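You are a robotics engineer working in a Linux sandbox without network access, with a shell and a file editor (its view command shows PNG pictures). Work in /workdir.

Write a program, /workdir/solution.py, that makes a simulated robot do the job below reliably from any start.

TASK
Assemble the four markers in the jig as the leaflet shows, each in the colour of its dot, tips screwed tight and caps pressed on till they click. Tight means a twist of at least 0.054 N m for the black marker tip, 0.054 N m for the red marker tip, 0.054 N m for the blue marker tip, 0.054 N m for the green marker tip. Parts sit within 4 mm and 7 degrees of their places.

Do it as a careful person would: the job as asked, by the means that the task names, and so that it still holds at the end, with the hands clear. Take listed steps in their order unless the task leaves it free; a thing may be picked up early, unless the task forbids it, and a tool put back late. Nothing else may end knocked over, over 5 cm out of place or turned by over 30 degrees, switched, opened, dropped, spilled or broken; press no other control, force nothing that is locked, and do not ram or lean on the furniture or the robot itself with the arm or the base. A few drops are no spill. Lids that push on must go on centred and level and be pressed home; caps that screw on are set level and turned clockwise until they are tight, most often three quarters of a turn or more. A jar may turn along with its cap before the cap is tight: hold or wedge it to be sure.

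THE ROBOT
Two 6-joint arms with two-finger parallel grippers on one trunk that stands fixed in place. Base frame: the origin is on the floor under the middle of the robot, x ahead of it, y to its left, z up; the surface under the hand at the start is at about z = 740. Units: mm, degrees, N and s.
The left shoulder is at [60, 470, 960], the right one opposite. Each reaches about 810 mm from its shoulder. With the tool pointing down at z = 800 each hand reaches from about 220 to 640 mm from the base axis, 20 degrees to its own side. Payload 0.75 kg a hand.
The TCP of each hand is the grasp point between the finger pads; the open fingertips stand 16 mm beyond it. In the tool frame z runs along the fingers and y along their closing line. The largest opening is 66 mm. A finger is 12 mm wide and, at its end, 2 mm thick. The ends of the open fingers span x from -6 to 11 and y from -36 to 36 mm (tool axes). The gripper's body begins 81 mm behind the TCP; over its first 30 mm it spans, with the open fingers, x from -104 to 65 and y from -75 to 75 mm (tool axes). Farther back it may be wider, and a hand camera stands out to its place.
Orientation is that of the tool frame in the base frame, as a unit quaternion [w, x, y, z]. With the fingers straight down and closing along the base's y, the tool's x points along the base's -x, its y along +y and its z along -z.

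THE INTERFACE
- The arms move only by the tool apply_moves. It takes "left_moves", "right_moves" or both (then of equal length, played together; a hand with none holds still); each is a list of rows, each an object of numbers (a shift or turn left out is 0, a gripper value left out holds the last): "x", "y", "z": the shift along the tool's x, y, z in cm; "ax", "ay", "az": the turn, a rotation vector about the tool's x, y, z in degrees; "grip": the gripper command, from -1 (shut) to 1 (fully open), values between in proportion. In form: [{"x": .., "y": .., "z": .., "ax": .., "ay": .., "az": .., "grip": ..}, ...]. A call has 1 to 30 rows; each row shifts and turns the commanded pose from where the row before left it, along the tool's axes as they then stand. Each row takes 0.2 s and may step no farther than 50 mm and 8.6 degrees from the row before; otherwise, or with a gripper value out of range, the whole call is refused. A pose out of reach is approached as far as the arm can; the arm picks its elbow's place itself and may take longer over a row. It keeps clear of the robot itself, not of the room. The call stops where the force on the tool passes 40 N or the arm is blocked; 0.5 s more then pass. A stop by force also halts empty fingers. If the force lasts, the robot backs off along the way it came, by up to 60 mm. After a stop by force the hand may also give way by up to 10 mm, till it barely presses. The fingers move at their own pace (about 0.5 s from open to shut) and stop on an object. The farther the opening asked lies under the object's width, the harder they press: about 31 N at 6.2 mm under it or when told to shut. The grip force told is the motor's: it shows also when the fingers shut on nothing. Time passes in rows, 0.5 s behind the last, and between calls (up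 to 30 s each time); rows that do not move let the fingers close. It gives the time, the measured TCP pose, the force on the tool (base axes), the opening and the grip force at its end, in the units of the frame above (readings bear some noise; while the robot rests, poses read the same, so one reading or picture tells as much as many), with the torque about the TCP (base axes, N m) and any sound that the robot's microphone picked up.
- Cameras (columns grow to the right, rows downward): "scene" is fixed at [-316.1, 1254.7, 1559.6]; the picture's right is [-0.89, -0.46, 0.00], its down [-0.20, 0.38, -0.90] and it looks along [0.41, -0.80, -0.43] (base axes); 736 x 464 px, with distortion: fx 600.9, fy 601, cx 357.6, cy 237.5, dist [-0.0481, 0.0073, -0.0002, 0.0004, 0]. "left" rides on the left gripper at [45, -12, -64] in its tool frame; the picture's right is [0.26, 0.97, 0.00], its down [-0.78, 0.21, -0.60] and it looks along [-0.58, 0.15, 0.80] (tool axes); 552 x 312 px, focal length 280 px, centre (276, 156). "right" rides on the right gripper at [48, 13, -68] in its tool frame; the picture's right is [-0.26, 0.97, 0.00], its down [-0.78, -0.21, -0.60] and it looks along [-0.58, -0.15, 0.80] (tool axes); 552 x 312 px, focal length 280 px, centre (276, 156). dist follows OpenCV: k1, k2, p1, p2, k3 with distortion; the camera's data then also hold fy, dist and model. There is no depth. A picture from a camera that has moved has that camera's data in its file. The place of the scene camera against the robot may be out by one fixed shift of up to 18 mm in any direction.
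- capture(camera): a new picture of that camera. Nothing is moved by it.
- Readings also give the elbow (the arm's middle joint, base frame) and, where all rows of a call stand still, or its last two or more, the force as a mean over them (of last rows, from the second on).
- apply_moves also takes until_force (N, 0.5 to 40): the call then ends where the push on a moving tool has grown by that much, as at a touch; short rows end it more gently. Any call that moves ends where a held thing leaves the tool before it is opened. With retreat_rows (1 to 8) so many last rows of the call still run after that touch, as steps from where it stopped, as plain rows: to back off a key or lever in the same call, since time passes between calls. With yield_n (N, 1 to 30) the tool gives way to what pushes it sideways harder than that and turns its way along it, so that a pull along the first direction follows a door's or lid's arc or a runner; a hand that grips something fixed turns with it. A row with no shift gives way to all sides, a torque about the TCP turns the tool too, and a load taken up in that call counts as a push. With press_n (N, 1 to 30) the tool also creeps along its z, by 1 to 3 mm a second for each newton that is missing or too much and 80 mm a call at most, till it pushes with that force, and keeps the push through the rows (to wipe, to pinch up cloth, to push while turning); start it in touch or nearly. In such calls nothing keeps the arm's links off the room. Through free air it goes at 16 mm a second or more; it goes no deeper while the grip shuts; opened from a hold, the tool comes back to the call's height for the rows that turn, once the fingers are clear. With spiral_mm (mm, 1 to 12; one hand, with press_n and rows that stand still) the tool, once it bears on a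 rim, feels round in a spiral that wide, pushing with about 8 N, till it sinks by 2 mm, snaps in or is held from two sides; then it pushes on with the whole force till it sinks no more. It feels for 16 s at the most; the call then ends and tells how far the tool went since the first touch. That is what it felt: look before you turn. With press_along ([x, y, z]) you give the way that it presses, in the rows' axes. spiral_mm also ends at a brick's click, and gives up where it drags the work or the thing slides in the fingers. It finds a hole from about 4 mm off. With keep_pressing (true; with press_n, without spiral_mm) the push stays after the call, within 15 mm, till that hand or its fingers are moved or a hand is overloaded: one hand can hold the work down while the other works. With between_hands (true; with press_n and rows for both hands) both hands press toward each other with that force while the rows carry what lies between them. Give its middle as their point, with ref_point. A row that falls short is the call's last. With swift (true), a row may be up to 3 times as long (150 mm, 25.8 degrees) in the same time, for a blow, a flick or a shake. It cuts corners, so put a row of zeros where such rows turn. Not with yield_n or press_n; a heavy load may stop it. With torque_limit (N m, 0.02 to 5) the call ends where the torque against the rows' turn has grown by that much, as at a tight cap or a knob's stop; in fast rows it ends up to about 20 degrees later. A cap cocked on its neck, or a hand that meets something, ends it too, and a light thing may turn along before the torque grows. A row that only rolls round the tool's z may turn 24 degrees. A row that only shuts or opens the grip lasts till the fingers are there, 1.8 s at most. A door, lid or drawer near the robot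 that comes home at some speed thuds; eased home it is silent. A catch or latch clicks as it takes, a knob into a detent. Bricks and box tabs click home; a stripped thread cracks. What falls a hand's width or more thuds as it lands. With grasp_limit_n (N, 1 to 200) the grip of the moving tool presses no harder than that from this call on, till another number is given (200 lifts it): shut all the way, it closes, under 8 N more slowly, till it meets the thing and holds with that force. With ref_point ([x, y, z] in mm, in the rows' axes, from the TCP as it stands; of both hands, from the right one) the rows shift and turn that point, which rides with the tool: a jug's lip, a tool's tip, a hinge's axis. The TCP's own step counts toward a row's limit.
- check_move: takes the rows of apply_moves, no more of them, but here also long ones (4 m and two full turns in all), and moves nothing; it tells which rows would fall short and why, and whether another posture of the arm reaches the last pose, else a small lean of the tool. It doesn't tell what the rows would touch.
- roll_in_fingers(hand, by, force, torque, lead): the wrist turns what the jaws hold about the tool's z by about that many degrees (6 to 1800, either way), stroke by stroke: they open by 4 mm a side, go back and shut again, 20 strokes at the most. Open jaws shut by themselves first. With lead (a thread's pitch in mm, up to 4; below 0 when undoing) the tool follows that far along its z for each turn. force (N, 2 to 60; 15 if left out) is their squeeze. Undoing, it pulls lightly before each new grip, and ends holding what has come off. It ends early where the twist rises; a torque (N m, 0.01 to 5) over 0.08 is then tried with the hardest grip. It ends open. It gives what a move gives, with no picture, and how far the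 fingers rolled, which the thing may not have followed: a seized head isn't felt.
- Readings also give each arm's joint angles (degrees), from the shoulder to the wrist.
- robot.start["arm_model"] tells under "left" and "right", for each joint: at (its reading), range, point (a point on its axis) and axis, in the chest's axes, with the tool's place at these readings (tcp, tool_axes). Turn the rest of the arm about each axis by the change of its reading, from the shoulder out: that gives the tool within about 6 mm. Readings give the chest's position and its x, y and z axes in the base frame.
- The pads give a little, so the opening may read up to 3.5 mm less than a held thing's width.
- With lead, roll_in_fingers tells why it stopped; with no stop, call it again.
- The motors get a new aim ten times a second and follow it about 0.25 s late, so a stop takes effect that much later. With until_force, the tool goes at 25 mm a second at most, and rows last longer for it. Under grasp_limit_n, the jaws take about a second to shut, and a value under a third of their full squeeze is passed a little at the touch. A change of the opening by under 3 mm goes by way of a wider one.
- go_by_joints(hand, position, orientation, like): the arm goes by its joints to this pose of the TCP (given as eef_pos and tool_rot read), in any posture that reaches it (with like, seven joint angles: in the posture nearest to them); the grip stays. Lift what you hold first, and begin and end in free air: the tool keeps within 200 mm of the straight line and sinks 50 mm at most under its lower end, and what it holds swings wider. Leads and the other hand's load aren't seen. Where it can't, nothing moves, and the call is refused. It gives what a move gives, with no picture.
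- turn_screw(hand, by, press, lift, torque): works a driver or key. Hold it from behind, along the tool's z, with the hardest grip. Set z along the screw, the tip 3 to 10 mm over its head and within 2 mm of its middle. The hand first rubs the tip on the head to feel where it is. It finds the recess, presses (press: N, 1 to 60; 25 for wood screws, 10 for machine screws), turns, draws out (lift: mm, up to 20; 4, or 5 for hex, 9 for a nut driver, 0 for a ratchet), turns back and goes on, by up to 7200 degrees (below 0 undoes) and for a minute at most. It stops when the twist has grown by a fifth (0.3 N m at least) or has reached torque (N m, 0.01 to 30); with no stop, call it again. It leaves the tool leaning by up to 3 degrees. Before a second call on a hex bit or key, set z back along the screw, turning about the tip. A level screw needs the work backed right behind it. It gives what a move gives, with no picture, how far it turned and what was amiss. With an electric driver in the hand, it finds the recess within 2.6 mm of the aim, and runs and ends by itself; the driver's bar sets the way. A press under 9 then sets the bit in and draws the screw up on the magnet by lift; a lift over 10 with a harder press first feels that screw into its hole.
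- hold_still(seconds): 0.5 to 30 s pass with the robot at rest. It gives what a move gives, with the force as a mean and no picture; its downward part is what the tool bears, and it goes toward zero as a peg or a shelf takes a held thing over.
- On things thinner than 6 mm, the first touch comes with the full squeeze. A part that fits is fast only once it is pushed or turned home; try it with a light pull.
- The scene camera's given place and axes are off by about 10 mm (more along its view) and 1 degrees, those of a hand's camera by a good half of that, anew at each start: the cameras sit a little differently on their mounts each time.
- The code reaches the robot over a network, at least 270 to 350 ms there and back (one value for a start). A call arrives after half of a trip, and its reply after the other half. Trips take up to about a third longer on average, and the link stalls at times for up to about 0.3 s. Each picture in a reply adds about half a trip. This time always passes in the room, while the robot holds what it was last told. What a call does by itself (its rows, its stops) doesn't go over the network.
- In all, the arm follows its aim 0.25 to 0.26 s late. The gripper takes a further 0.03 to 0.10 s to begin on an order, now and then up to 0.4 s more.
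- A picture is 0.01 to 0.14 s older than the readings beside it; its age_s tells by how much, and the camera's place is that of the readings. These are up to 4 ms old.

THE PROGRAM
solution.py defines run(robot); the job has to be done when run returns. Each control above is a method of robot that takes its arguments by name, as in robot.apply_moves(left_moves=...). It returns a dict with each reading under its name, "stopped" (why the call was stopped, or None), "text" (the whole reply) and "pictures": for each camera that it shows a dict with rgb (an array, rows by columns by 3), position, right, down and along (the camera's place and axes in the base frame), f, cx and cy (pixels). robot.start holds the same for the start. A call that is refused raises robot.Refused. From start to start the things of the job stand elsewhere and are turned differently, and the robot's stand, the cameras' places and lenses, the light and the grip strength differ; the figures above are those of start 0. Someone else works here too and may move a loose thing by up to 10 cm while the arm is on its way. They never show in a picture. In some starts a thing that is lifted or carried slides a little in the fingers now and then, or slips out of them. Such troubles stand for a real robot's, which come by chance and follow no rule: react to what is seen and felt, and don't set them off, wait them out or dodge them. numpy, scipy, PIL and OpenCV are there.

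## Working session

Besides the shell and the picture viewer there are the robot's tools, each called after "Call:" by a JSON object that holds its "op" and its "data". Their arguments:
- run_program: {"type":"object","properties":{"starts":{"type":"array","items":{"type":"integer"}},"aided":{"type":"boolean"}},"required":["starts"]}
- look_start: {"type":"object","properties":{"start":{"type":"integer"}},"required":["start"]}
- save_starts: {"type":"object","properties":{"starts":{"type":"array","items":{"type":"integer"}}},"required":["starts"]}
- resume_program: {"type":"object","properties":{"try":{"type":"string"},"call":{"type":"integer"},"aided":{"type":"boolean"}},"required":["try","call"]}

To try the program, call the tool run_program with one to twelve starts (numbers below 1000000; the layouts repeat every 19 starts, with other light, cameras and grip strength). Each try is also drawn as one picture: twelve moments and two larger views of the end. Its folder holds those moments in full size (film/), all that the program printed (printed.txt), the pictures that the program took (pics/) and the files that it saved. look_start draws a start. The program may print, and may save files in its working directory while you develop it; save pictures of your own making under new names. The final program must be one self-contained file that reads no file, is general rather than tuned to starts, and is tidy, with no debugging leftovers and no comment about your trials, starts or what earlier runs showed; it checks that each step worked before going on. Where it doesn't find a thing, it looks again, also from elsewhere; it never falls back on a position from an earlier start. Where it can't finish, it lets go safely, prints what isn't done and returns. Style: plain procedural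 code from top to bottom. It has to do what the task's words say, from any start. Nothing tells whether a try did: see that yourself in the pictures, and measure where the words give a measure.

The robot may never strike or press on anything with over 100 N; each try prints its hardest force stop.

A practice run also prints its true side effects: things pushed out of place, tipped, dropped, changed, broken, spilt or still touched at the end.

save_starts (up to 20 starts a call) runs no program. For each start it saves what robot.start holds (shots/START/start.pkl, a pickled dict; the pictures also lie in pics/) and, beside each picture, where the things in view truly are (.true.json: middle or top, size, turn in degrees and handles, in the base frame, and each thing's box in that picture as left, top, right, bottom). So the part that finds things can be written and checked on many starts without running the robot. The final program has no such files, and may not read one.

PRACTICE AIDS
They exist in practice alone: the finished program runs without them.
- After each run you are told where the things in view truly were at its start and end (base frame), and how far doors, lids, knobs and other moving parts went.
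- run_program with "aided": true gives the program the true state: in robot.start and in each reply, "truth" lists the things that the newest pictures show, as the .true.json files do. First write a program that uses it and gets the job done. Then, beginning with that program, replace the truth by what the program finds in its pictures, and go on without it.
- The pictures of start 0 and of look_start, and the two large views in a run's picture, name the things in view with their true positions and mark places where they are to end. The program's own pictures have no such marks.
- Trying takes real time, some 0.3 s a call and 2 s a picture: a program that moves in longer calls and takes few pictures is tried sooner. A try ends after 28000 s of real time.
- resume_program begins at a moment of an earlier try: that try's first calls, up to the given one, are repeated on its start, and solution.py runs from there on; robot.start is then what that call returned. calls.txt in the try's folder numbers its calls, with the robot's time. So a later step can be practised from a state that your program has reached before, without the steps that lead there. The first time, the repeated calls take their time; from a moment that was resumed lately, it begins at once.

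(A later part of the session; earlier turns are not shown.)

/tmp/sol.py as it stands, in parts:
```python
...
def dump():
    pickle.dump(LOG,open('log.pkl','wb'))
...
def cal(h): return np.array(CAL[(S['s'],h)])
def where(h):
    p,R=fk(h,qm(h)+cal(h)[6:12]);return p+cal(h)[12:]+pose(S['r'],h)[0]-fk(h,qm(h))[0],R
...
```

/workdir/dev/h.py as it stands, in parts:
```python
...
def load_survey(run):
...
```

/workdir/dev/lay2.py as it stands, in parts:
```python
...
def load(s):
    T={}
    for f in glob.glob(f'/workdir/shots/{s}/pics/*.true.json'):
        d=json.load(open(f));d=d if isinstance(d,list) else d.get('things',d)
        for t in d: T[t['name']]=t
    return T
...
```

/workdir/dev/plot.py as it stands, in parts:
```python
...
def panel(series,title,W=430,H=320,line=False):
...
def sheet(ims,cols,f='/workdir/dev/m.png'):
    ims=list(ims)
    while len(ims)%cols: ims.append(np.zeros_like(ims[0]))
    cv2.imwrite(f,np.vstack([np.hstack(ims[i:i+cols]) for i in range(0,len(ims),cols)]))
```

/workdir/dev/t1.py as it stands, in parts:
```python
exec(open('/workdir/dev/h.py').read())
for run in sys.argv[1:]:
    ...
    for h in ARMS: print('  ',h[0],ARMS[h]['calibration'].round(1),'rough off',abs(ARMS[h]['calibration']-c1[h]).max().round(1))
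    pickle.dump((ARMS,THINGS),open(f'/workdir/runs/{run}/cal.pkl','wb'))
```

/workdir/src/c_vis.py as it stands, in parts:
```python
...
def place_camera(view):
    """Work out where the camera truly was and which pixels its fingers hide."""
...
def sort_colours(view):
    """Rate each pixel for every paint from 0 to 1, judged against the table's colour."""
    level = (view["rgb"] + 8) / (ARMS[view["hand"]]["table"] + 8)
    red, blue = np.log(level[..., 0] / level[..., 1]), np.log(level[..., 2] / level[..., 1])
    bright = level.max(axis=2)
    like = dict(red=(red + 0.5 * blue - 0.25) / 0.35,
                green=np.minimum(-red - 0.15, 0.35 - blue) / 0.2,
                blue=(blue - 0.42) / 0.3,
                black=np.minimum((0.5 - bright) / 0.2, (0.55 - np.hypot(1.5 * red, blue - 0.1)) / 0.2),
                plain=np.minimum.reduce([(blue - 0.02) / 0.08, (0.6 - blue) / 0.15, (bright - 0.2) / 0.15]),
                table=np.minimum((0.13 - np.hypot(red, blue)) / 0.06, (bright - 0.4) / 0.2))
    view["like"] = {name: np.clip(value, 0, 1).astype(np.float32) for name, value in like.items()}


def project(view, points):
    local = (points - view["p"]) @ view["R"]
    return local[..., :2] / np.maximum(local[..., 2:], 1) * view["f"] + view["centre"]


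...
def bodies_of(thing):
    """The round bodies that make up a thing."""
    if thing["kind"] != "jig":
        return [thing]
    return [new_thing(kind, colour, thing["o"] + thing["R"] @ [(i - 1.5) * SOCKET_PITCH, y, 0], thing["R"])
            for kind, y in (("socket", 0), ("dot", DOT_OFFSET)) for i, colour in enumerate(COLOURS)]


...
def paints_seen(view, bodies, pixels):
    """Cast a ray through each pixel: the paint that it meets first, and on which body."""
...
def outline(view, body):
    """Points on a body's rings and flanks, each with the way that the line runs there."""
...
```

```bash
cd /workdir && cat solution.py; cat dev/lib1.py dev/put.py dev/plot.py dev/mont.py
```

```text
import numpy as np, pickle, time
from scipy.spatial.transform import Rotation as Rot
LOG=[]
S={}
def q2R(q): return Rot.from_quat([q[1],q[2],q[3],q[0]]).as_matrix()
def R2q(R):
    q=Rot.from_matrix(R).as_quat(); return [float(q[3]),float(q[0]),float(q[1]),float(q[2])]
def pose(r,h): return np.array(r[h+'_eef_pos'],float),q2R(r[h+'_tool_rot'])
def note(tag,r):
    LOG.append((tag,r))
    if 'left_eef_pos' in r: S['r']=r
    return r
def dump():
    pickle.dump(LOG,open('log.pkl','wb'))
def init(robot):
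    S['robot']=robot; note('start',robot.start)
    S['cmd']={h:pose(robot.start,h) for h in ('left','right')}
DOWN=np.diag([-1.,1,-1])
def ori(az,tilt,roll=0):
    return Rot.from_euler('z',az,degrees=True).as_matrix()@Rot.from_euler('y',-tilt,degrees=True).as_matrix()@DOWN@Rot.from_euler('z',roll,degrees=True).as_matrix()
def rows_to(p0,R0,p1,R1,step=30,ang=7,grip=None):
    rv=Rot.from_matrix(R0.T@R1).as_rotvec(degrees=True)
    n=int(max(1,np.ceil(np.linalg.norm(p1-p0)/step),np.ceil(np.linalg.norm(rv)/ang)))
    rows=[];R=R0
    for i in range(n):
        d=R.T@(p1-p0)/n/10
        row=dict(x=d[0],y=d[1],z=d[2],ax=rv[0]/n,ay=rv[1]/n,az=rv[2]/n)
        row={k:float(v) for k,v in row.items()}
        if grip is not None: row['grip']=grip
        rows.append(row)
        R=R@Rot.from_rotvec(rv/n,degrees=True).as_matrix()
    return rows
def show(h,tag=''):
    r=S['r'];p,R=pose(r,h);pc,Rc=S['cmd'][h]
    print(tag,h,'t',r['clock'],'p',p,'err',np.round(p-pc,1),np.round(Rot.from_matrix(R@Rc.T).as_rotvec(degrees=True),2),'F',r[h+'_ft_force'],'M',r[h+'_moment'],'w',r[h+'_grip_width'],r[h+'_grip_force'],'q',r[h+'_joint angles'],r['stopped'],list(r.get('pictures',{})))
def move(h,p,R,step=30,ang=7,grip=None,still=0,**kw):
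    p=np.array(p,float)
    rows=rows_to(*S['cmd'][h],p,R,step,ang,grip)+[{}]*still
    for i in range(0,len(rows),30):
        r=note('move',S['robot'].apply_moves(**{h+'_moves':rows[i:i+30]},**kw))
    S['cmd'][h]=(p,R)
    show(h)
    return r
def cap(c,tag='cap'):
    return note(tag,S['robot'].capture(camera=c))
SH={'left':np.array([60,470,960.]),'right':np.array([60,-470,960.])}
L1,L2,L3=305.9,300.,199.8
def Rz(a): return Rot.from_euler('z',a,degrees=True).as_matrix()
def Ry(a): return Rot.from_euler('y',a,degrees=True).as_matrix()
def fk(h,q):
    A=Rz(q[0])@Ry(q[1]);B=A@Ry(q[2]);R=B@Rz(q[3])@Ry(q[4])@Rz(q[5])
    return SH[h]+L1*A[:,2]+L2*B[:,2]+L3*R[:,2],R
def ik(h,p,R):
    w=p-L3*R[:,2]-SH[h];d=np.linalg.norm(w)
    c=(d*d-L1*L1-L2*L2)/(2*L1*L2)
    if abs(c)>1: return None
    b=np.arccos(c);a=np.arctan2(np.hypot(w[0],w[1]),w[2])-np.arctan2(L2*np.sin(b),L1+L2*c)
    y,a,b=np.degrees([np.arctan2(w[1],w[0]),a,b])
    e=Rot.from_matrix((Rz(y)@Ry(a+b)).T@R).as_euler('ZYZ',degrees=True)
    return np.array([y,a,b,*e])
def radial(h,p): return np.degrees(np.arctan2(p[1]-SH[h][1],p[0]-SH[h][0]))
def play(h,poses,grip=None,**kw):
    rows=[];p0,R0=S['cmd'][h]
    for p,R in poses:
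        rows+=rows_to(p0,R0,p,R,40,8,grip);p0,R0=p,R
    for i in range(0,len(rows),30):
        r=note('move',S['robot'].apply_moves(**{h+'_moves':rows[i:i+30]},**kw))
    S['cmd'][h]=(p0,R0)
    LOG.append(('cmd',(h,p0,R0)))
    return r
def qerr(h,tag=''):
    p,R=pose(S['r'],h);pc,Rc=S['cmd'][h]
    print(tag,'dq',np.round(ik(h,p,R)-ik(h,pc,Rc),2),'dp',np.round(p-pc,1),'F',S['r'][h+'_ft_force'],S['r']['stopped'],S['r']['clock'])
def dith(h,p,R,A,n,last=0.0):
    q=ik(h,p,R)
    return [(p,R)]+[fk(h,q+np.array(A)*(-1)**k*(1-(1-last)*k/n)) for k in range(n)]+[(p,R)]
def jac(h,q):
    p,R=fk(h,q);J=np.zeros((6,6))
    for j in range(6):
        d=np.zeros(6);d[j]=1e-3
        p2,R2=fk(h,q+d)
        J[:3,j]=(p2-p)/np.radians(1e-3)/1000;J[3:,j]=Rot.from_matrix(R2@R.T).as_rotvec()/np.radians(1e-3)
    return J
CAL={(3, 'left'): [-1.47, 3.11, -1.28, -0.13, 0.05, 0.03, -0.55, 0.16, -0.04, 1.55, 1.49, -0.16, 3.97, -1.44, 1.9], (3, 'right'): [-2.75, -7.5, 13.23, -0.22, -0.63, 0.35, 0.95, 0.29, -0.1, -2.72, 0.55, 3.73, 2.44, 1.14, 1.19], (7, 'left'): [-7.44, -6.42, -0.12, -1.1, 0.42, 0.7, -3.02, 0.85, 0.05, 8.88, -0.46, -4.34, 1.54, -5.68, 0.02], (7, 'right'): [2.7, -0.89, -2.19, 0.36, 0.1, -0.05, 0.29, -0.02, -0.54, -0.28, -0.62, -0.79, -4.73, -1.18, -0.93], (15, 'left'): [-4.05, 2.77, -5.48, 0.46, 0.7, 0.48, -0.04, 0.33, -0.01, 0.16, 0.25, 1.92, 1.98, 0.36, 1.42], (15, 'right'): [-1.58, -0.89, 0.39, -0.16, -0.18, 0.64, -0.07, -0.45, 0.6, 0.61, -0.76, -3.88, 0.15, -0.18, 1.93]}
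import sys
np.set_printoptions(suppress=True,linewidth=200,precision=1)
BAND=np.array([.18,1.15,.35,.33,.3,.3]);MID=np.array([0,.6,-.2,0,.15,0])
def qm(h):
    j=np.array(S['r'][h+'_joint angles'])[[0,1,3,4,5,6]]+[0,11.22,-11.22,0,0,0]
    return j*([-1,1,1,-1,1,-1] if h=='left' else 1)
def cal(h): return np.array(CAL[(S['s'],h)])
def where(h):
    p,R=fk(h,qm(h)+cal(h)[6:12]);return p+cal(h)[12:]+pose(S['r'],h)[0]-fk(h,qm(h))[0],R
def qof(h,p,R): return ik(h,p-cal(h)[12:],R)-cal(h)[6:12]
def tell(h,tag,p=None):
    r=S['r'];P,R=where(h)
    extra={k:v for k,v in r.items() if k not in S['robot'].start and 'joints allow' not in k and 'mean force' not in k}
    print(tag,h,r['clock'],'p',P,'err',None if p is None else (P-p),'F',r[h+'_ft_force'],'M',r[h+'_moment'],'w',r[h+'_grip_width'],r[h+'_grip_force'],r['stopped'] or '',extra or '')
def resync(h): S['cmd'][h]=pose(S['r'],h)
def glide(h,p,R,step=25,grip=None,tag='',wait=2,**kw):
    p=np.array(p,float);p0,R0=where(h);rv=Rot.from_matrix(R@R0.T).as_rotvec()
    n=int(max(np.linalg.norm(p-p0)/step,np.degrees(np.linalg.norm(rv))/6))+1
    q=qm(h);P=[]
    for i in range(1,n+1):
        q1=qof(h,p0+(p-p0)*i/n,Rot.from_rotvec(rv*i/n).as_matrix()@R0)
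        lead=BAND*np.clip((q1-q)*min(n,4)/.15,-1,1);q=q1;P.append(fk(h,q-MID+lead))
    r=play(h,P+[P[-1]]*wait+[fk(h,q-MID)],grip=grip,**kw)
    if r['stopped']: resync(h)
    if tag or r['stopped']: tell(h,tag,p)
    if r['stopped'] and not kw: raise RuntimeError(r['stopped'])
    return r
def settle(h,p,R,tol=.8):
    for i in range(6):
        e=where(h)[0]-p
        if np.hypot(*e[:2])<tol and abs(e[2])<2.5: break
        glide(h,p,R)
    tell(h,f'settled {i}',p)
def grip(h,g,**kw):
    note('grip',S['robot'].apply_moves(**{h+'_moves':[{'grip':g}]},**kw));tell(h,'grip')
def truth(name,show=True):
    for t,r in LOG[::-1]:
        if isinstance(r,dict):
            for th in r.get('truth',[]):
                if th['name']==name:
                    if show: print('   truth',name,th['centre'],'yaw',th['yaw'],'tilt',th['tilt'],th['foot_top_z'])
                    return np.array([*th['centre'][:2],th['foot_top_z'][0]])
Z=np.array([0,0,1.]);PAD=np.array([2.5,0,8.])
def pick(h,name,gz,tilt):
    o=truth(name);R=ori(radial(h,o),tilt);p=o+Z*gz-R@PAD
    glide(h,[p[0],p[1],940],R,grip=.4);glide(h,p+35*Z,R,12);cap(h);glide(h,p,R,8);settle(h,p,R);cap(h)
    grip(h,-1);P,R2=where(h);cap(h)
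    foot=(o-P)@R2;foot[1]=0;ax=Z@R2;ax[1]=0
    glide(h,[p[0],p[1],950],R,12,tag='lift');cap(h);truth(name)
    return foot
def start(robot,s):
    init(robot);S['s']=s;S['so']=sys.stdout;sys.stdout=open('out.txt','w')
def end():
    import traceback;traceback.print_exc(file=sys.stdout);dump();sys.stdout.close();sys.stdout=S['so']
def other(h): return 'left' if h=='right' else 'right'
def put(h,name,foot,xy,zrim,depth,tilt,release=True):
    R=ori(radial(h,xy),tilt);p=np.array([*xy,zrim])-R@foot
    glide(h,[p[0],p[1],950],R);glide(h,p+8*Z,R,10);settle(h,p+8*Z,R);cap(h);truth(name)
    for d in depth:
        glide(h,p-d*Z,R,4,tag=f'down {d}');cap(h);truth(name)
    if release: grip(h,.2);glide(h,[p[0],p[1],950],R,10);cap(h);truth(name)
def recmd():
    for h,(p,R) in CMD0.items(): S['cmd'][h]=(np.array(p),np.array(R))
def stack(h,c='black',parts=('band barrel','marker tip')):
    r=cap(h);T={t['name']:t for t in r['truth']}
    print('    ',' | '.join(f"{n[-6:]} {T[n]['centre']} yaw {T[n]['yaw']} tilt {T[n]['tilt']}" for n in [c+' '+p for p in parts]+['marker jig'] if n in T))
def raw(h,rows,tag='',**kw):
    r=note('move',S['robot'].apply_moves(**{h+'_moves':rows},**kw))
    if tag: tell(h,tag)
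    return r
def stack(h,c='black',parts=('band barrel','marker tip')):
    r=cap(h);T={t['name']:t for t in r['truth']};N=[n for n in [c+' '+p for p in parts] if n in T];rel=''
    if len(N)>1:
        d=T[N[0]]['yaw']-T[N[1]]['yaw'];S['rel']=S.get('rel',d);S['rel']+=(d-S['rel']+60)%360-60;rel=f"REL {S['rel']:.0f}"
    j=T.get('marker jig',{});f=lambda v:' '.join(str(int(x)) for x in v)
    print('    ',' | '.join(f"{n[-3:]} {f(T[n]['centre'])} y{T[n]['yaw']:.0f} t{T[n]['tilt']}" for n in N),'| jig',f(j.get('centre',[])[:2]),j.get('yaw'),rel)
def shift(h,d):
    v=where(h)[1].T@np.array(d,float)/10;return dict(x=float(v[0]),y=float(v[1]),z=float(v[2]))
def brief(h,tag):
    r=S['r'];print(tag,r['clock'],where(h)[0],'F',r[h+'_ft_force'],'Mz',r[h+'_moment'][2],'w',r[h+'_grip_width'],r['stopped'] or '',r.get('sound',''),end='')
def sync(h):
    # make the commanded pose known again: a joint move to a pose just above
    p,R=pose(S['r'],h);q=ik(h,p,R)
    note('joints',S['robot'].go_by_joints(hand=h,position=[float(v) for v in p],orientation=R2q(R)));S['cmd'][h]=(p,R);tell(h,'sync');print(S['r']['text'][-300:])
def run(robot):
    start(robot,3)
    try:
        glide('left',[430,130,930],ori(0,0),grip=.4)
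        glide('right',[400,-130,1020],ori(82,62))
        for roll in (0,-90):
            glide('left',[430,130,930],ori(roll,0));cap('right');LOG.append(('where',(where('left'),where('right'))))
    finally:
        end()
import sys
np.set_printoptions(suppress=True,linewidth=200,precision=1)
BAND=np.array([.18,1.15,.35,.33,.3,.3]);MID=np.array([0,.6,-.2,0,.15,0])
def qm(h):
    j=np.array(S['r'][h+'_joint angles'])[[0,1,3,4,5,6]]+[0,11.22,-11.22,0,0,0]
    return j*([-1,1,1,-1,1,-1] if h=='left' else 1)
def cal(h): return np.array(CAL[(S['s'],h)])
def where(h):
    p,R=fk(h,qm(h)+cal(h)[6:12]);return p+cal(h)[12:]+pose(S['r'],h)[0]-fk(h,qm(h))[0],R
def qof(h,p,R): return ik(h,p-cal(h)[12:],R)-cal(h)[6:12]
def tell(h,tag,p=None):
    r=S['r'];P,R=where(h)
    extra={k:v for k,v in r.items() if k not in S['robot'].start and 'joints allow' not in k and 'mean force' not in k}
    print(tag,h,r['clock'],'p',P,'err',None if p is None else (P-p),'F',r[h+'_ft_force'],'M',r[h+'_moment'],'w',r[h+'_grip_width'],r[h+'_grip_force'],r['stopped'] or '',extra or '')
def resync(h): S['cmd'][h]=pose(S['r'],h)
def glide(h,p,R,step=25,grip=None,tag='',wait=2,**kw):
    p=np.array(p,float);p0,R0=where(h);rv=Rot.from_matrix(R@R0.T).as_rotvec()
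    n=int(max(np.linalg.norm(p-p0)/step,np.degrees(np.linalg.norm(rv))/6))+1
    q=qm(h);P=[]
    for i in range(1,n+1):
        q1=qof(h,p0+(p-p0)*i/n,Rot.from_rotvec(rv*i/n).as_matrix()@R0)
        lead=BAND*np.clip((q1-q)*min(n,4)/.15,-1,1);q=q1;P.append(fk(h,q-MID+lead))
    r=play(h,P+[P[-1]]*wait+[fk(h,q-MID)],grip=grip,**kw)
    if r['stopped']: resync(h)
    if tag or r['stopped']: tell(h,tag,p)
    if r['stopped'] and not kw: raise RuntimeError(r['stopped'])
    return r
def settle(h,p,R,tol=.8):
    for i in range(6):
        e=where(h)[0]-p
        if np.hypot(*e[:2])<tol and abs(e[2])<2.5: break
        glide(h,p,R)
    tell(h,f'settled {i}',p)
def grip(h,g,**kw):
    note('grip',S['robot'].apply_moves(**{h+'_moves':[{'grip':g}]},**kw));tell(h,'grip')
def truth(name,show=True):
    for t,r in LOG[::-1]:
        if isinstance(r,dict):
            for th in r.get('truth',[]):
                if th['name']==name:
                    if show: print('   truth',name,th['centre'],'yaw',th['yaw'],'tilt',th['tilt'],th['foot_top_z'])
                    return np.array([*th['centre'][:2],th['foot_top_z'][0]])
Z=np.array([0,0,1.]);PAD=np.array([2.5,0,8.])
def pick(h,name,gz,tilt):
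    o=truth(name);R=ori(radial(h,o),tilt);p=o+Z*gz-R@PAD
    glide(h,[p[0],p[1],940],R,grip=.4);glide(h,p+35*Z,R,12);cap(h);glide(h,p,R,8);settle(h,p,R);cap(h)
    grip(h,-1);P,R2=where(h);cap(h)
    foot=(o-P)@R2;foot[1]=0;ax=Z@R2;ax[1]=0
    glide(h,[p[0],p[1],950],R,12,tag='lift');cap(h);truth(name)
    return foot
def start(robot,s):
    init(robot);S['s']=s;S['so']=sys.stdout;sys.stdout=open('out.txt','w')
def end():
    import traceback;traceback.print_exc(file=sys.stdout);dump();sys.stdout.close();sys.stdout=S['so']
def other(h): return 'left' if h=='right' else 'right'
def put(h,name,foot,xy,zrim,depth,tilt,release=True):
    R=ori(radial(h,xy),tilt);p=np.array([*xy,zrim])-R@foot
    glide(h,[p[0],p[1],950],R);glide(h,p+8*Z,R,10);settle(h,p+8*Z,R);cap(h);truth(name)
    for d in depth:
        glide(h,p-d*Z,R,4,tag=f'down {d}');cap(h);truth(name)
    if release: grip(h,.2);glide(h,[p[0],p[1],950],R,10);cap(h);truth(name)
def recmd():
    for h,(p,R) in CMD0.items(): S['cmd'][h]=(np.array(p),np.array(R))
def stack(h,c='black',parts=('band barrel','marker tip')):
    r=cap(h);T={t['name']:t for t in r['truth']}
    print('    ',' | '.join(f"{n[-6:]} {T[n]['centre']} yaw {T[n]['yaw']} tilt {T[n]['tilt']}" for n in [c+' '+p for p in parts]+['marker jig'] if n in T))
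def raw(h,rows,tag='',**kw):
    r=note('move',S['robot'].apply_moves(**{h+'_moves':rows},**kw))
    if tag: tell(h,tag)
    return r
def stack(h,c='black',parts=('band barrel','marker tip')):
    r=cap(h);T={t['name']:t for t in r['truth']};N=[n for n in [c+' '+p for p in parts] if n in T];rel=''
    if len(N)>1:
        d=T[N[0]]['yaw']-T[N[1]]['yaw'];S['rel']=S.get('rel',d);S['rel']+=(d-S['rel']+60)%360-60;rel=f"REL {S['rel']:.0f}"
    j=T.get('marker jig',{});f=lambda v:' '.join(str(int(x)) for x in v)
    print('    ',' | '.join(f"{n[-3:]} {f(T[n]['centre'])} y{T[n]['yaw']:.0f} t{T[n]['tilt']}" for n in N),'| jig',f(j.get('centre',[])[:2]),j.get('yaw'),rel)
def shift(h,d):
    v=where(h)[1].T@np.array(d,float)/10;return dict(x=float(v[0]),y=float(v[1]),z=float(v[2]))
def brief(h,tag):
    r=S['r'];print(tag,r['clock'],where(h)[0],'F',r[h+'_ft_force'],'Mz',r[h+'_moment'][2],'w',r[h+'_grip_width'],r['stopped'] or '',r.get('sound',''),end='')
def sync(h):
    # make the commanded pose known again: a joint move to a pose just above
    p,R=pose(S['r'],h);q=ik(h,p,R)
    note('joints',S['robot'].go_by_joints(hand=h,position=[float(v) for v in p],orientation=R2q(R)));S['cmd'][h]=(p,R);tell(h,'sync');print(S['r']['text'][-300:])
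import cv2,numpy as np
PAL=[(200,0,0),(0,0,220),(0,150,0),(200,0,200),(0,150,200),(90,90,90),(150,150,0)]
def panel(series,title,W=430,H=320,line=False):
    im=np.full((H,W,3),255,np.uint8);A=np.vstack([np.c_[x,y] for x,y in series if len(x)]);lo=A.min(0);hi=A.max(0);sp=np.maximum(hi-lo,1e-9);lo=lo-.05*sp;hi=hi+.05*sp
    f=lambda x,y:(int(45+(x-lo[0])/(hi[0]-lo[0])*(W-50)),int(H-20-(y-lo[1])/(hi[1]-lo[1])*(H-40)))
    for k in (0,1):
        st=10**np.floor(np.log10(sp[k]/4));st*=[m for m in (1,2,5,10) if sp[k]/(st*m)<9][0]
        for v in np.arange(np.ceil(lo[k]/st),hi[k]/st)*st:
            a,b=(f(v,lo[1]),f(v,hi[1])) if k==0 else (f(lo[0],v),f(hi[0],v))
            cv2.line(im,a,b,(225,225,225));cv2.putText(im,f'{v:g}',(a[0]-10,H-5) if k==0 else (2,a[1]+4),0,.36,(0,0,0))
    for i,(x,y) in enumerate(series):
        P=[f(*p) for p in zip(x,y)]
        for p in P: cv2.circle(im,p,2,PAL[i%7],-1)
        if line and P: cv2.polylines(im,[np.array(P)],False,PAL[i%7])
    cv2.putText(im,title,(50,13),0,.45,(0,0,0));return im
def sheet(ims,cols,f='/workdir/dev/m.png'):
    ims=list(ims)
    while len(ims)%cols: ims.append(np.zeros_like(ims[0]))
    cv2.imwrite(f,np.vstack([np.hstack(ims[i:i+cols]) for i in range(0,len(ims),cols)]))
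import sys,cv2,numpy as np
# mont.py cols scale files...
cols=int(sys.argv[1]);sc=float(sys.argv[2]);fs=sys.argv[3:]
ims=[]
for f in fs:
    im=cv2.imread(f)
    if im.shape[1]!=552: im=cv2.resize(im,(552,312),interpolation=cv2.INTER_AREA)
    im=cv2.resize(im,None,fx=sc,fy=sc,interpolation=cv2.INTER_CUBIC if sc>1 else cv2.INTER_AREA)
    cv2.putText(im,f.split('/')[-1][:-4],(3,14),0,0.5,(0,255,255),1)
    ims.append(im)
while len(ims)%cols: ims.append(np.zeros_like(ims[0]))
cv2.imwrite('/workdir/dev/m.png',np.vstack([np.hstack(ims[i:i+cols]) for i in range(0,len(ims),cols)]))
```

View /workdir/start0/pics/000_scene.png

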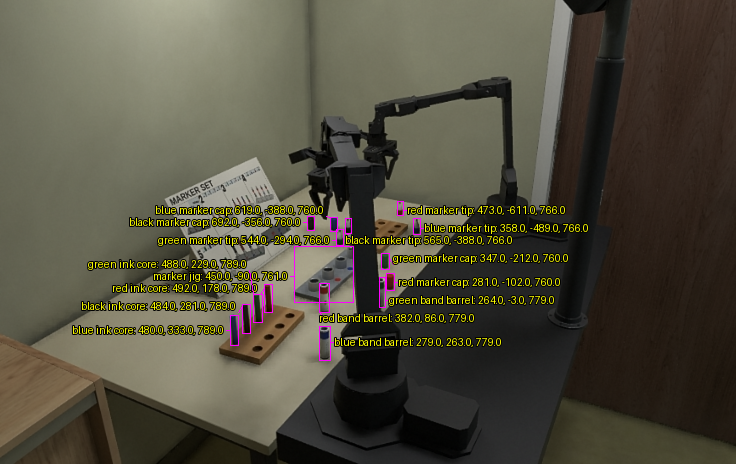

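```bash
cd /workdir && ls runs/017_start21 runs/017_start21/pics | head -70; python3 dev/mont.py 3 1 $(ls runs/017_start21/pics/*left.png | sed -n 2,7p) $(ls runs/017_start21/pics/*right.png | sed -n 2,7p)
```

```text
runs/017_start21:
cal.pkl
calls.txt
film
film.png
log.pkl
pics
printed.txt
solution.py

runs/017_start21/pics:
000_left.json
000_left.png
000_right.json
000_right.png
000_scene.json
000_scene.png
005_left.json
005_left.png
007_left.json
007_left.png
009_left.json
009_left.png
012_left.json
012_left.png
014_left.json
014_left.png
017_left.json
017_left.png
020_left.json
020_left.png
022_left.json
022_left.png
089_right.json
089_right.png
091_right.json
091_right.png
093_right.json
093_right.png
096_right.json
096_right.png
098_right.json
098_right.png
101_right.json
101_right.png
103_right.json
103_right.png
106_right.json
106_right.png
```

View /workdir/dev/m.png

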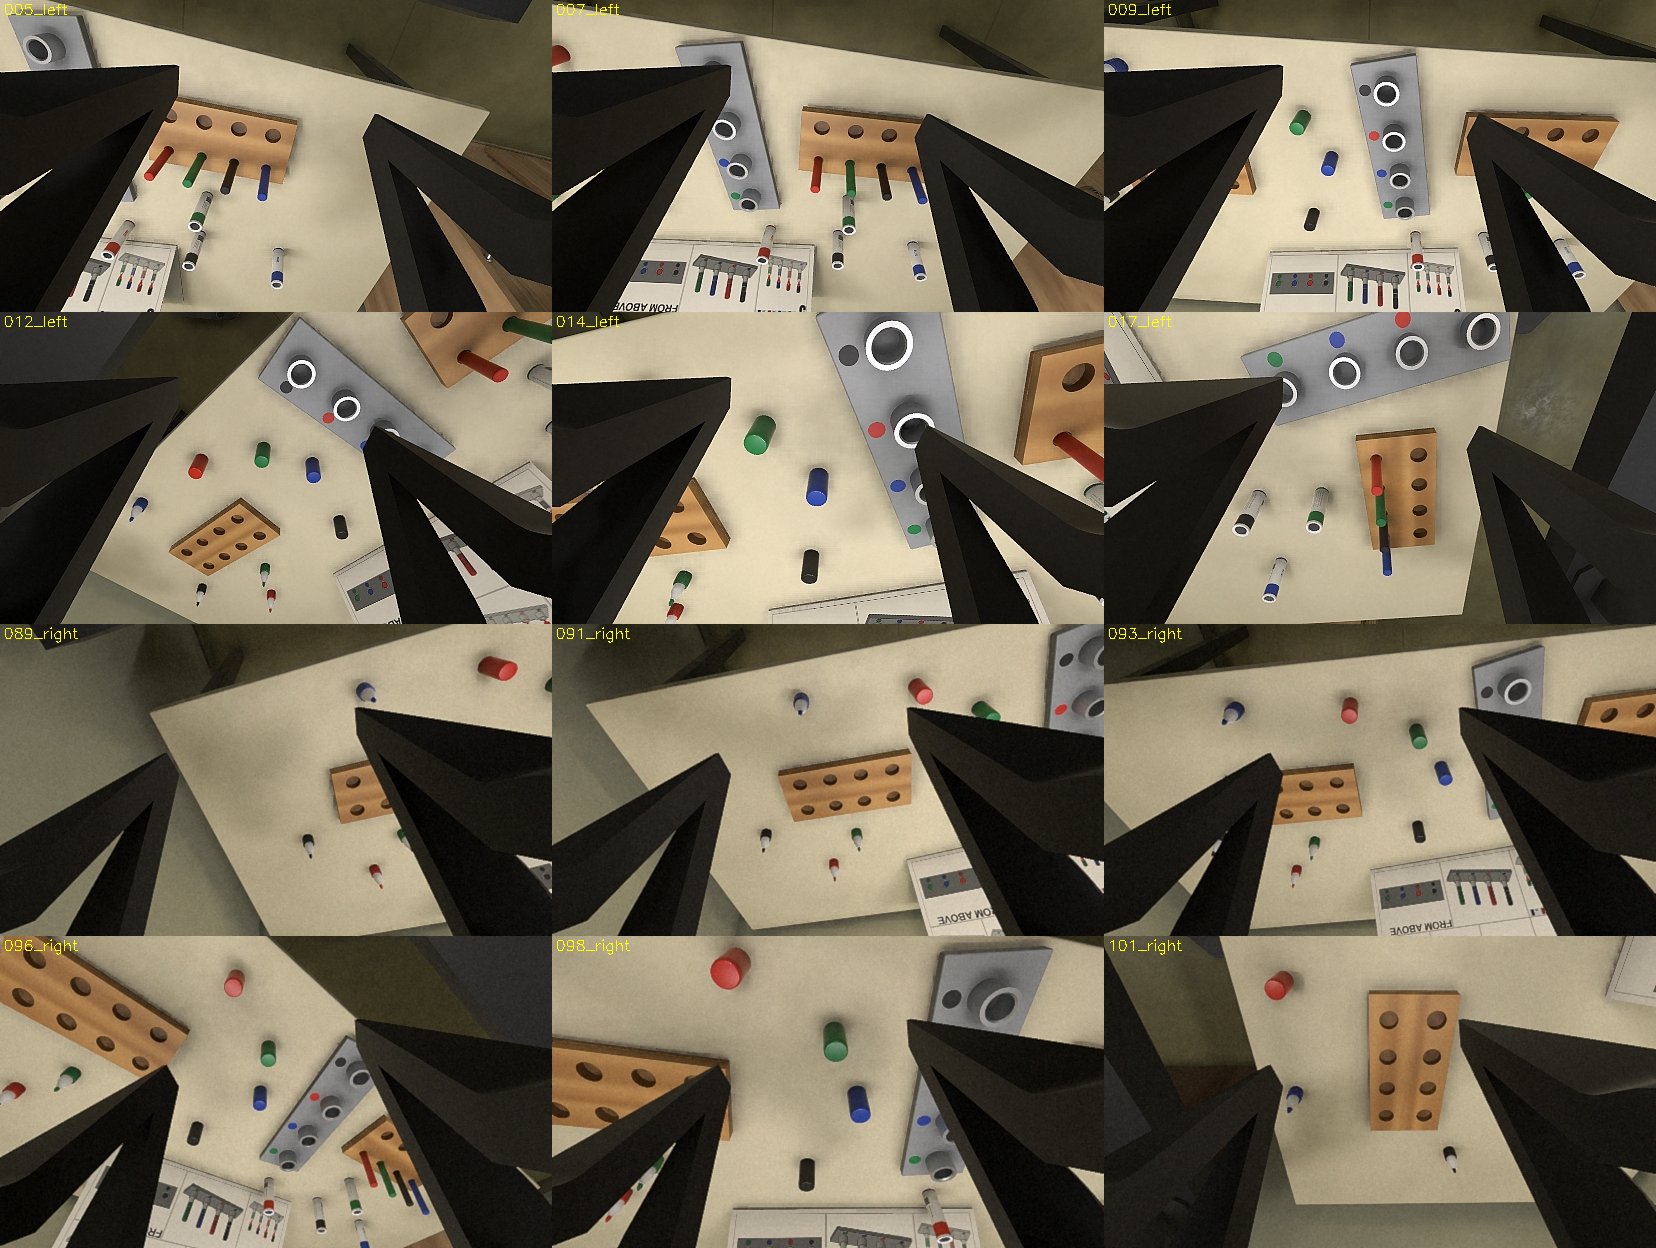

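```bash
cd /workdir && export OMP_NUM_THREADS=1 OPENBLAS_NUM_THREADS=1 && (python3 dev/t1.py 017_start28 017_start29 017_start30 > /tmp/a.txt 2>&1 & python3 dev/t1.py 017_start31 017_start35 017_start37 > /tmp/b.txt 2>&1; wait); cat /tmp/a.txt /tmp/b.txt | grep -v '^   [lr]'
```

```text
017_start28 time 2 4 1 wrong [('tip', 'green')] shift [-1.48 -3.84] rot 0.18 scale 0.9991 res max 0.8 [157. 152. 131.] [166. 157. 132.]
  best [0.41 0.64 0.25 0.64 0.39 0.91 0.34 0.65 0.51 0.53 0.35 0.46 0.56 0.66 0.24 0.69] 
  next [0.16 0.12 0.06 0.08 0.17 0.16 0.09 0.18 0.18 0.28 0.23 0.45 0.09 0.07 0.06 0.09]
017_start29 time 2 4 1 wrong [] shift [-2.95  0.68] rot -0.14 scale 0.9990 res max 1.7 [167. 176. 157.] [168. 161. 139.]
  best [0.37 0.8  0.52 0.36 0.6  0.78 0.57 0.82 0.83 0.88 0.48 0.74 0.65 0.81 0.39 0.76] 
  next [0.29 0.1  0.05 0.07 0.19 0.15 0.11 0.18 0.27 0.25 0.18 0.27 0.12 0.08 0.06 0.07]
017_start30 time 2 4 1 wrong [('tip', 'blue')] shift [2.21 2.79] rot -0.37 scale 0.9961 res max 7.5 [171. 164. 140.] [177. 163. 135.]
  best [0.26 0.37 0.11 0.55 0.49 0.75 0.38 0.69 0.34 0.5  0.15 0.28 0.52 0.56 0.26 0.5 ] 
  next [0.17 0.13 0.04 0.11 0.13 0.21 0.36 0.15 0.18 0.25 0.15 0.16 0.08 0.08 0.23 0.11]
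017_start31 time 2 3 1 wrong [('tip', 'blue'), ('tip', 'green')] shift [6.42 2.41] rot -0.43 scale 0.9995 res max 0.5 [180. 178. 155.] [177. 165. 136.]
  best [0.51 0.18 0.16 0.25 0.41 0.7  0.29 0.64 0.37 0.53 0.18 0.32 0.57 0.32 0.21 0.44] 
  next [0.27 0.09 0.07 0.07 0.12 0.25 0.19 0.2  0.29 0.3  0.15 0.25 0.08 0.13 0.1  0.14]
017_start35 time 2 3 1 wrong [('core', 'blue'), ('tip', 'blue')] shift [-0.7   0.39] rot -0.12 scale 1.0002 res max 0.7 [202. 191. 160.] [184. 177. 148.]
  best [0.33 0.37 0.11 0.48 0.39 0.85 0.44 0.61 0.62 0.46 0.22 0.47 0.33 0.72 0.39 0.62] 
  next [0.29 0.12 0.1  0.11 0.21 0.2  0.24 0.19 0.29 0.4  0.13 0.29 0.13 0.08 0.16 0.07]
017_start37 time 2 3 1 wrong [] shift [-1.42  0.01] rot -0.06 scale 0.9981 res max 1.7 [166. 159. 137.] [168. 158. 135.]
  best [0.57 0.41 0.32 0.64 0.36 0.76 0.43 0.6  0.41 0.45 0.35 0.83 0.37 0.73 0.45 0.78] 
  next [0.34 0.1  0.1  0.08 0.29 0.21 0.14 0.13 0.25 0.28 0.21 0.22 0.11 0.12 0.06 0.07]
```

```bash
cd /workdir && cat > dev/t2.py <<'EOF'
exec(open('/workdir/dev/h.py').read())
runs=['017_start%d'%s for s in (21,23,28,29,30,31,35,37)]
D={}
for run in runs:
    V,T=load_survey(run);A,TH=pickle.load(open(f'/workdir/runs/{run}/cal.pkl','rb'))
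    for h in ARMS: ARMS[h].update(A[h])
    good=[t for k,t in TH.items() if k in T and np.linalg.norm(t['o'][:2]-T[k]['centre'][:2])<12]
    B=[b for t in good for b in bodies_of(t)]
    for v in V:
        place_camera(v)
        yy,xx=np.mgrid[:312,:552];m=np.zeros((312,552),np.uint8)
        for b in B:
            pts=project(v,outline(v,b)[0])
            if abs(pts).max()<2000: cv2.fillConvexPoly(m,cv2.convexHull(pts.round().astype(np.int32)),1)
        m=cv2.dilate(m,np.ones((15,15)))>0
        p,o=paints_seen(v,B,np.c_[xx[m],yy[m]].astype(float))
        lab=np.full((312,552),-1);ci=np.array([COLOURS.index(b['colour']) for b in B])[o]
        kind=np.array([['barrel','core','tip','cap','socket','dot'].index(b['kind']) for b in B])[o]
        lab[m]=np.where(p==AIR,0,np.where(p==INK,10+ci,p)+100*kind)
        L=lab.astype(np.float32);inner=(cv2.erode(L,np.ones((5,5)))==cv2.dilate(L,np.ones((5,5))))&(v['free']>.9)&(lab>=0)
        for l in np.unique(lab[inner]):
            x=v['rgb'][inner&(lab==l)];x=x[np.random.permutation(len(x))[:30]]
            D.setdefault(int(l),[]).append(np.c_[x,np.tile(ARMS[v['hand']]['table'],(len(x),1)),np.full(len(x),runs.index(run))])
D={k:np.vstack(x) for k,x in D.items()}
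pickle.dump(D,open('/workdir/dev/col.pkl','wb'))
print({k:len(x) for k,x in D.items()})
EOF
python3 dev/t2.py
cat > dev/t3.py <<'EOF'
exec(open('/workdir/dev/h.py').read())
D=pickle.load(open('/workdir/dev/col.pkl','rb'))
def F(x,n=700):
    x=x[np.random.permutation(len(x))[:n]]
    l=(x[:,:3]+8)/(x[:,3:6]+8);return np.log(l[:,0]/l[:,1]),np.log(l[:,2]/l[:,1]),l.max(1)
G=lambda c:np.vstack([x for k,x in D.items() if k%100==c])
S=[F(G(12)),F(G(11)),F(G(13)),F(G(2)),F(G(0)),F(G(10)),F(G(3))]
sheet([panel([(a,b) for a,b,c in S],'red vs blue',800,600),panel([(b,c) for a,b,c in S],'blue vs bright',800,600),panel([(a,c) for a,b,c in S],'red vs bright',800,600),panel([(b-a,c) for a,b,c in S],'b-r vs bright',800,600)],2)
EOF
python3 dev/t3.py
```

```text
{0: 3840, 2: 2763, 4: 1674, 10: 1344, 11: 1287, 12: 1440, 13: 1325, 110: 1680, 111: 2053, 112: 1316, 113: 1724, 403: 2840, 404: 2815, 311: 2015, 512: 887, 513: 886, 310: 1857, 312: 1533, 510: 897, 511: 827, 202: 2230, 210: 918, 211: 1511, 213: 1310, 402: 156, 212: 393}
```

View /workdir/dev/m.png

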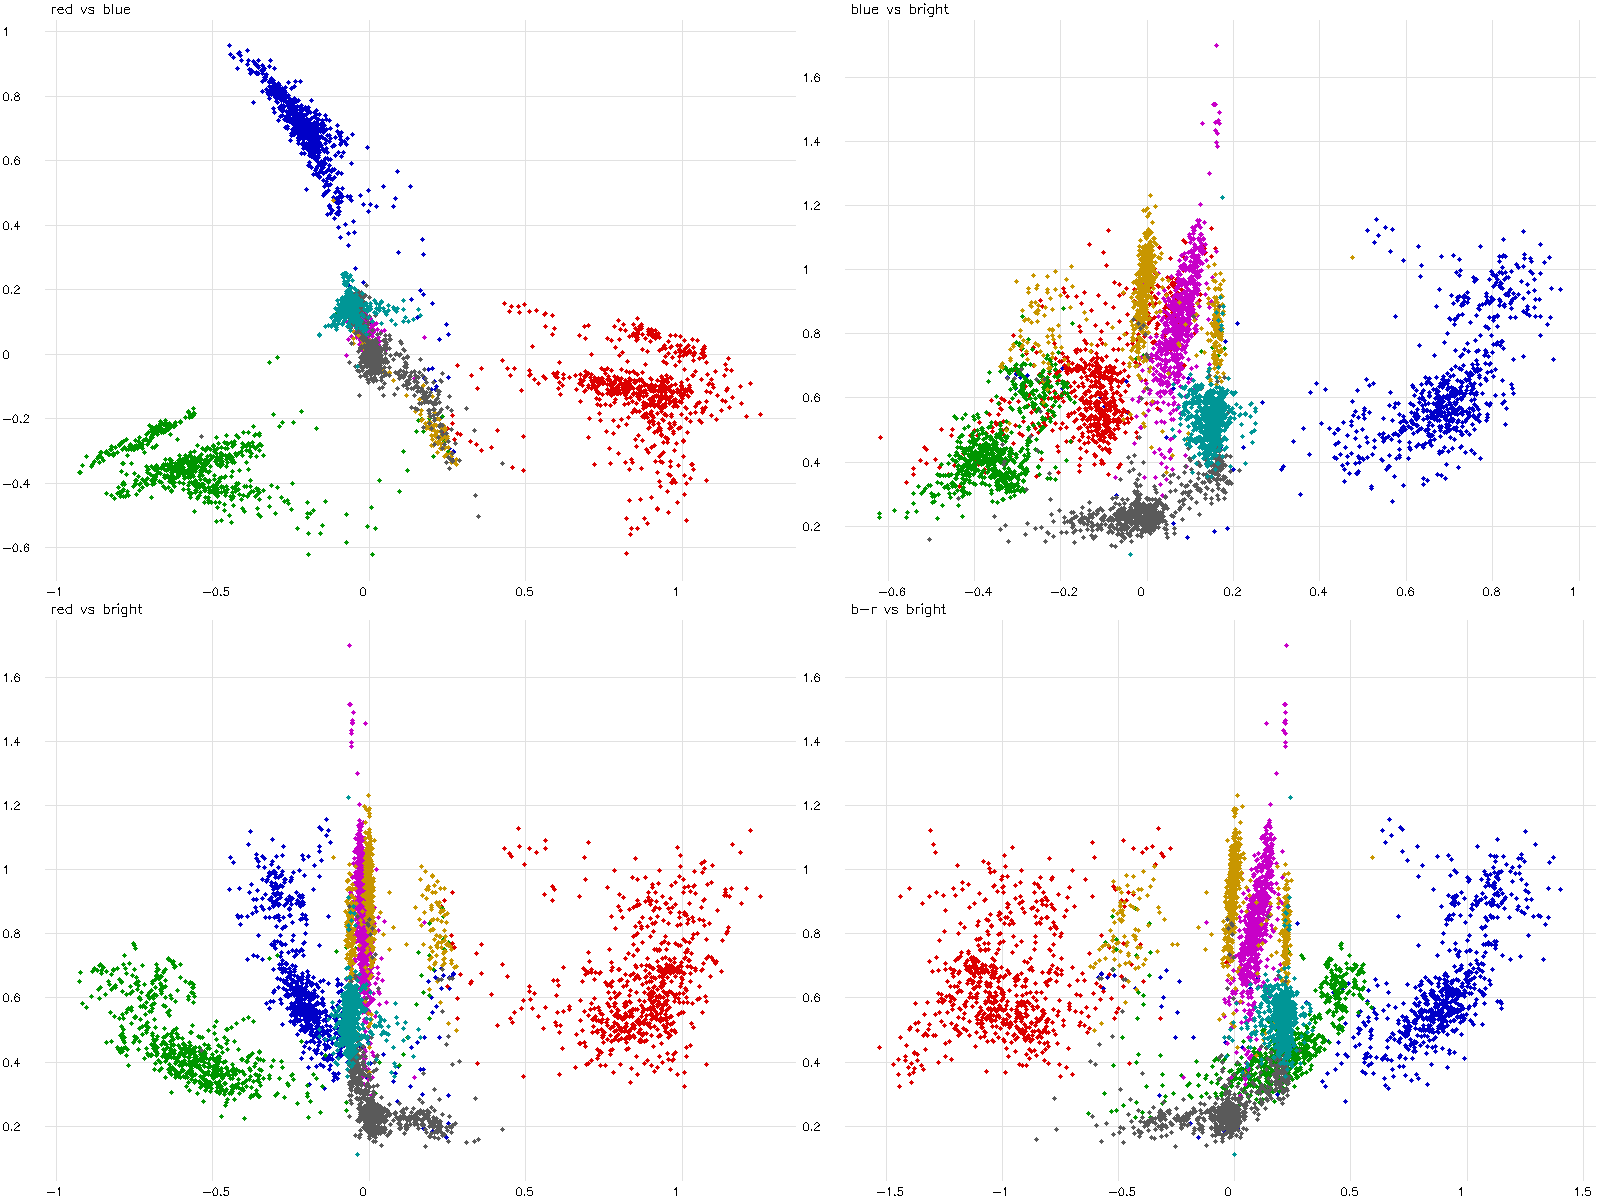

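```bash
cd /workdir && python3 - <<'EOF'
s=open('src/c_vis.py').read()
a=s.index('    like = dict(red=');b=s.index('    view["like"] =')
s=s[:a]+'''    warm = red + 0.5 * blue
    dull = np.minimum(0.24 - abs(warm - 0.02), 0.36 - blue) / 0.1
    like = dict(red=(warm - 0.22) / 0.2, green=(-warm - 0.14) / 0.2, blue=np.minimum(blue - 0.23, 0.5 - warm) / 0.17,
                black=np.minimum((0.52 - bright) / 0.17, dull),
                plain=np.minimum.reduce([(blue - 0.015) / 0.035, dull, (bright - 0.25) / 0.15]),
                wood=np.minimum((red - blue - 0.2) / 0.1, dull),
                table=np.minimum((0.07 - np.hypot(red, blue)) / 0.03, (bright - 0.4) / 0.2))
'''+s[b:]
open('src/c_vis.py','w').write(s)
EOF
cat > dev/all1.sh <<'EOF'
export OMP_NUM_THREADS=1 OPENBLAS_NUM_THREADS=1
python3 dev/$1 017_start21 017_start23 017_start28 017_start29 > /tmp/a.txt 2>&1 &
python3 dev/$1 017_start30 017_start31 017_start35 017_start37 > /tmp/b.txt 2>&1; wait; cat /tmp/a.txt /tmp/b.txt
EOF
sh dev/all1.sh t1.py | grep -v '^   [lr]'
```

```text
017_start21 time 2 4 1 wrong [] shift [ 2.28 -0.7 ] rot 0.04 scale 0.9984 res max 1.8 [207. 194. 165.] [186. 172. 144.]
  best [0.72 0.84 0.89 0.71 0.71 0.92 0.65 0.86 0.82 0.82 0.73 0.85 0.72 0.85 0.81 0.86] 
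  next [0.24 0.14 0.16 0.07 0.14 0.17 0.19 0.18 0.26 0.31 0.44 0.3  0.23 0.1  0.21 0.09]
017_start23 time 2 4 1 wrong [] shift [ 0.44 -0.41] rot -0.14 scale 0.9986 res max 1.0 [174. 162. 131.] [181. 173. 145.]
  best [0.85 0.83 0.64 0.83 0.7  0.93 0.77 0.81 0.9  0.83 0.74 0.76 0.78 0.81 0.75 0.85] 
  next [0.28 0.11 0.1  0.09 0.12 0.12 0.34 0.22 0.23 0.25 0.24 0.32 0.11 0.09 0.09 0.08]
017_start28 time 2 4 1 wrong [] shift [-1.07 -3.67] rot 0.12 scale 0.9987 res max 1.1 [157. 152. 131.] [166. 157. 132.]
  best [0.66 0.93 0.81 0.77 0.73 0.9  0.66 0.84 0.75 0.81 0.86 0.7  0.71 0.82 0.78 0.82] 
  next [0.22 0.14 0.11 0.08 0.24 0.17 0.12 0.16 0.15 0.31 0.34 0.44 0.13 0.09 0.09 0.14]
017_start29 time 2 4 1 wrong [] shift [-2.99  0.68] rot -0.15 scale 0.9991 res max 1.4 [167. 176. 157.] [168. 161. 139.]
  best [0.43 0.95 0.86 0.64 0.85 0.82 0.94 0.86 0.89 0.94 0.86 0.91 0.74 0.93 0.84 0.91] 
  next [0.32 0.12 0.1  0.1  0.18 0.14 0.12 0.19 0.29 0.28 0.29 0.27 0.17 0.09 0.09 0.08]
017_start30 time 2 4 1 wrong [] shift [2.19 3.22] rot -0.31 scale 0.9987 res max 1.6 [171. 164. 140.] [177. 163. 135.]
  best [0.4  0.63 0.5  0.8  0.86 0.76 0.78 0.86 0.45 0.51 0.36 0.38 0.53 0.72 0.46 0.61] 
  next [0.2  0.1  0.1  0.1  0.13 0.21 0.44 0.14 0.18 0.28 0.26 0.17 0.09 0.1  0.36 0.14]
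017_start31 time 2 4 1 wrong [] shift [6.62 2.32] rot -0.46 scale 0.9992 res max 1.6 [180. 178. 155.] [177. 165. 136.]
  best [0.62 0.48 0.79 0.5  0.77 0.83 0.81 0.84 0.62 0.87 0.73 0.63 0.76 0.47 0.58 0.6 ] 
  next [0.33 0.12 0.11 0.1  0.18 0.26 0.31 0.22 0.25 0.32 0.29 0.26 0.09 0.16 0.1  0.08]
017_start35 time 2 4 1 wrong [] shift [-0.78  0.46] rot -0.11 scale 1.0004 res max 0.8 [202. 191. 160.] [184. 177. 148.]
  best [0.53 0.58 0.45 0.7  0.92 0.91 0.85 0.89 0.84 0.76 0.55 0.79 0.38 0.89 0.65 0.81] 
  next [0.32 0.14 0.12 0.11 0.2  0.16 0.38 0.15 0.29 0.4  0.38 0.3  0.13 0.09 0.2  0.07]
017_start37 time 2 4 1 wrong [] shift [-1.44  0.13] rot -0.06 scale 0.9983 res max 1.6 [166. 159. 137.] [168. 158. 135.]
  best [0.82 0.68 0.83 0.89 0.64 0.79 0.75 0.67 0.51 0.75 0.82 0.93 0.44 0.81 0.81 0.89] 
  next [0.4  0.12 0.14 0.11 0.29 0.2  0.18 0.12 0.28 0.3  0.3  0.22 0.14 0.18 0.09 0.12]
```

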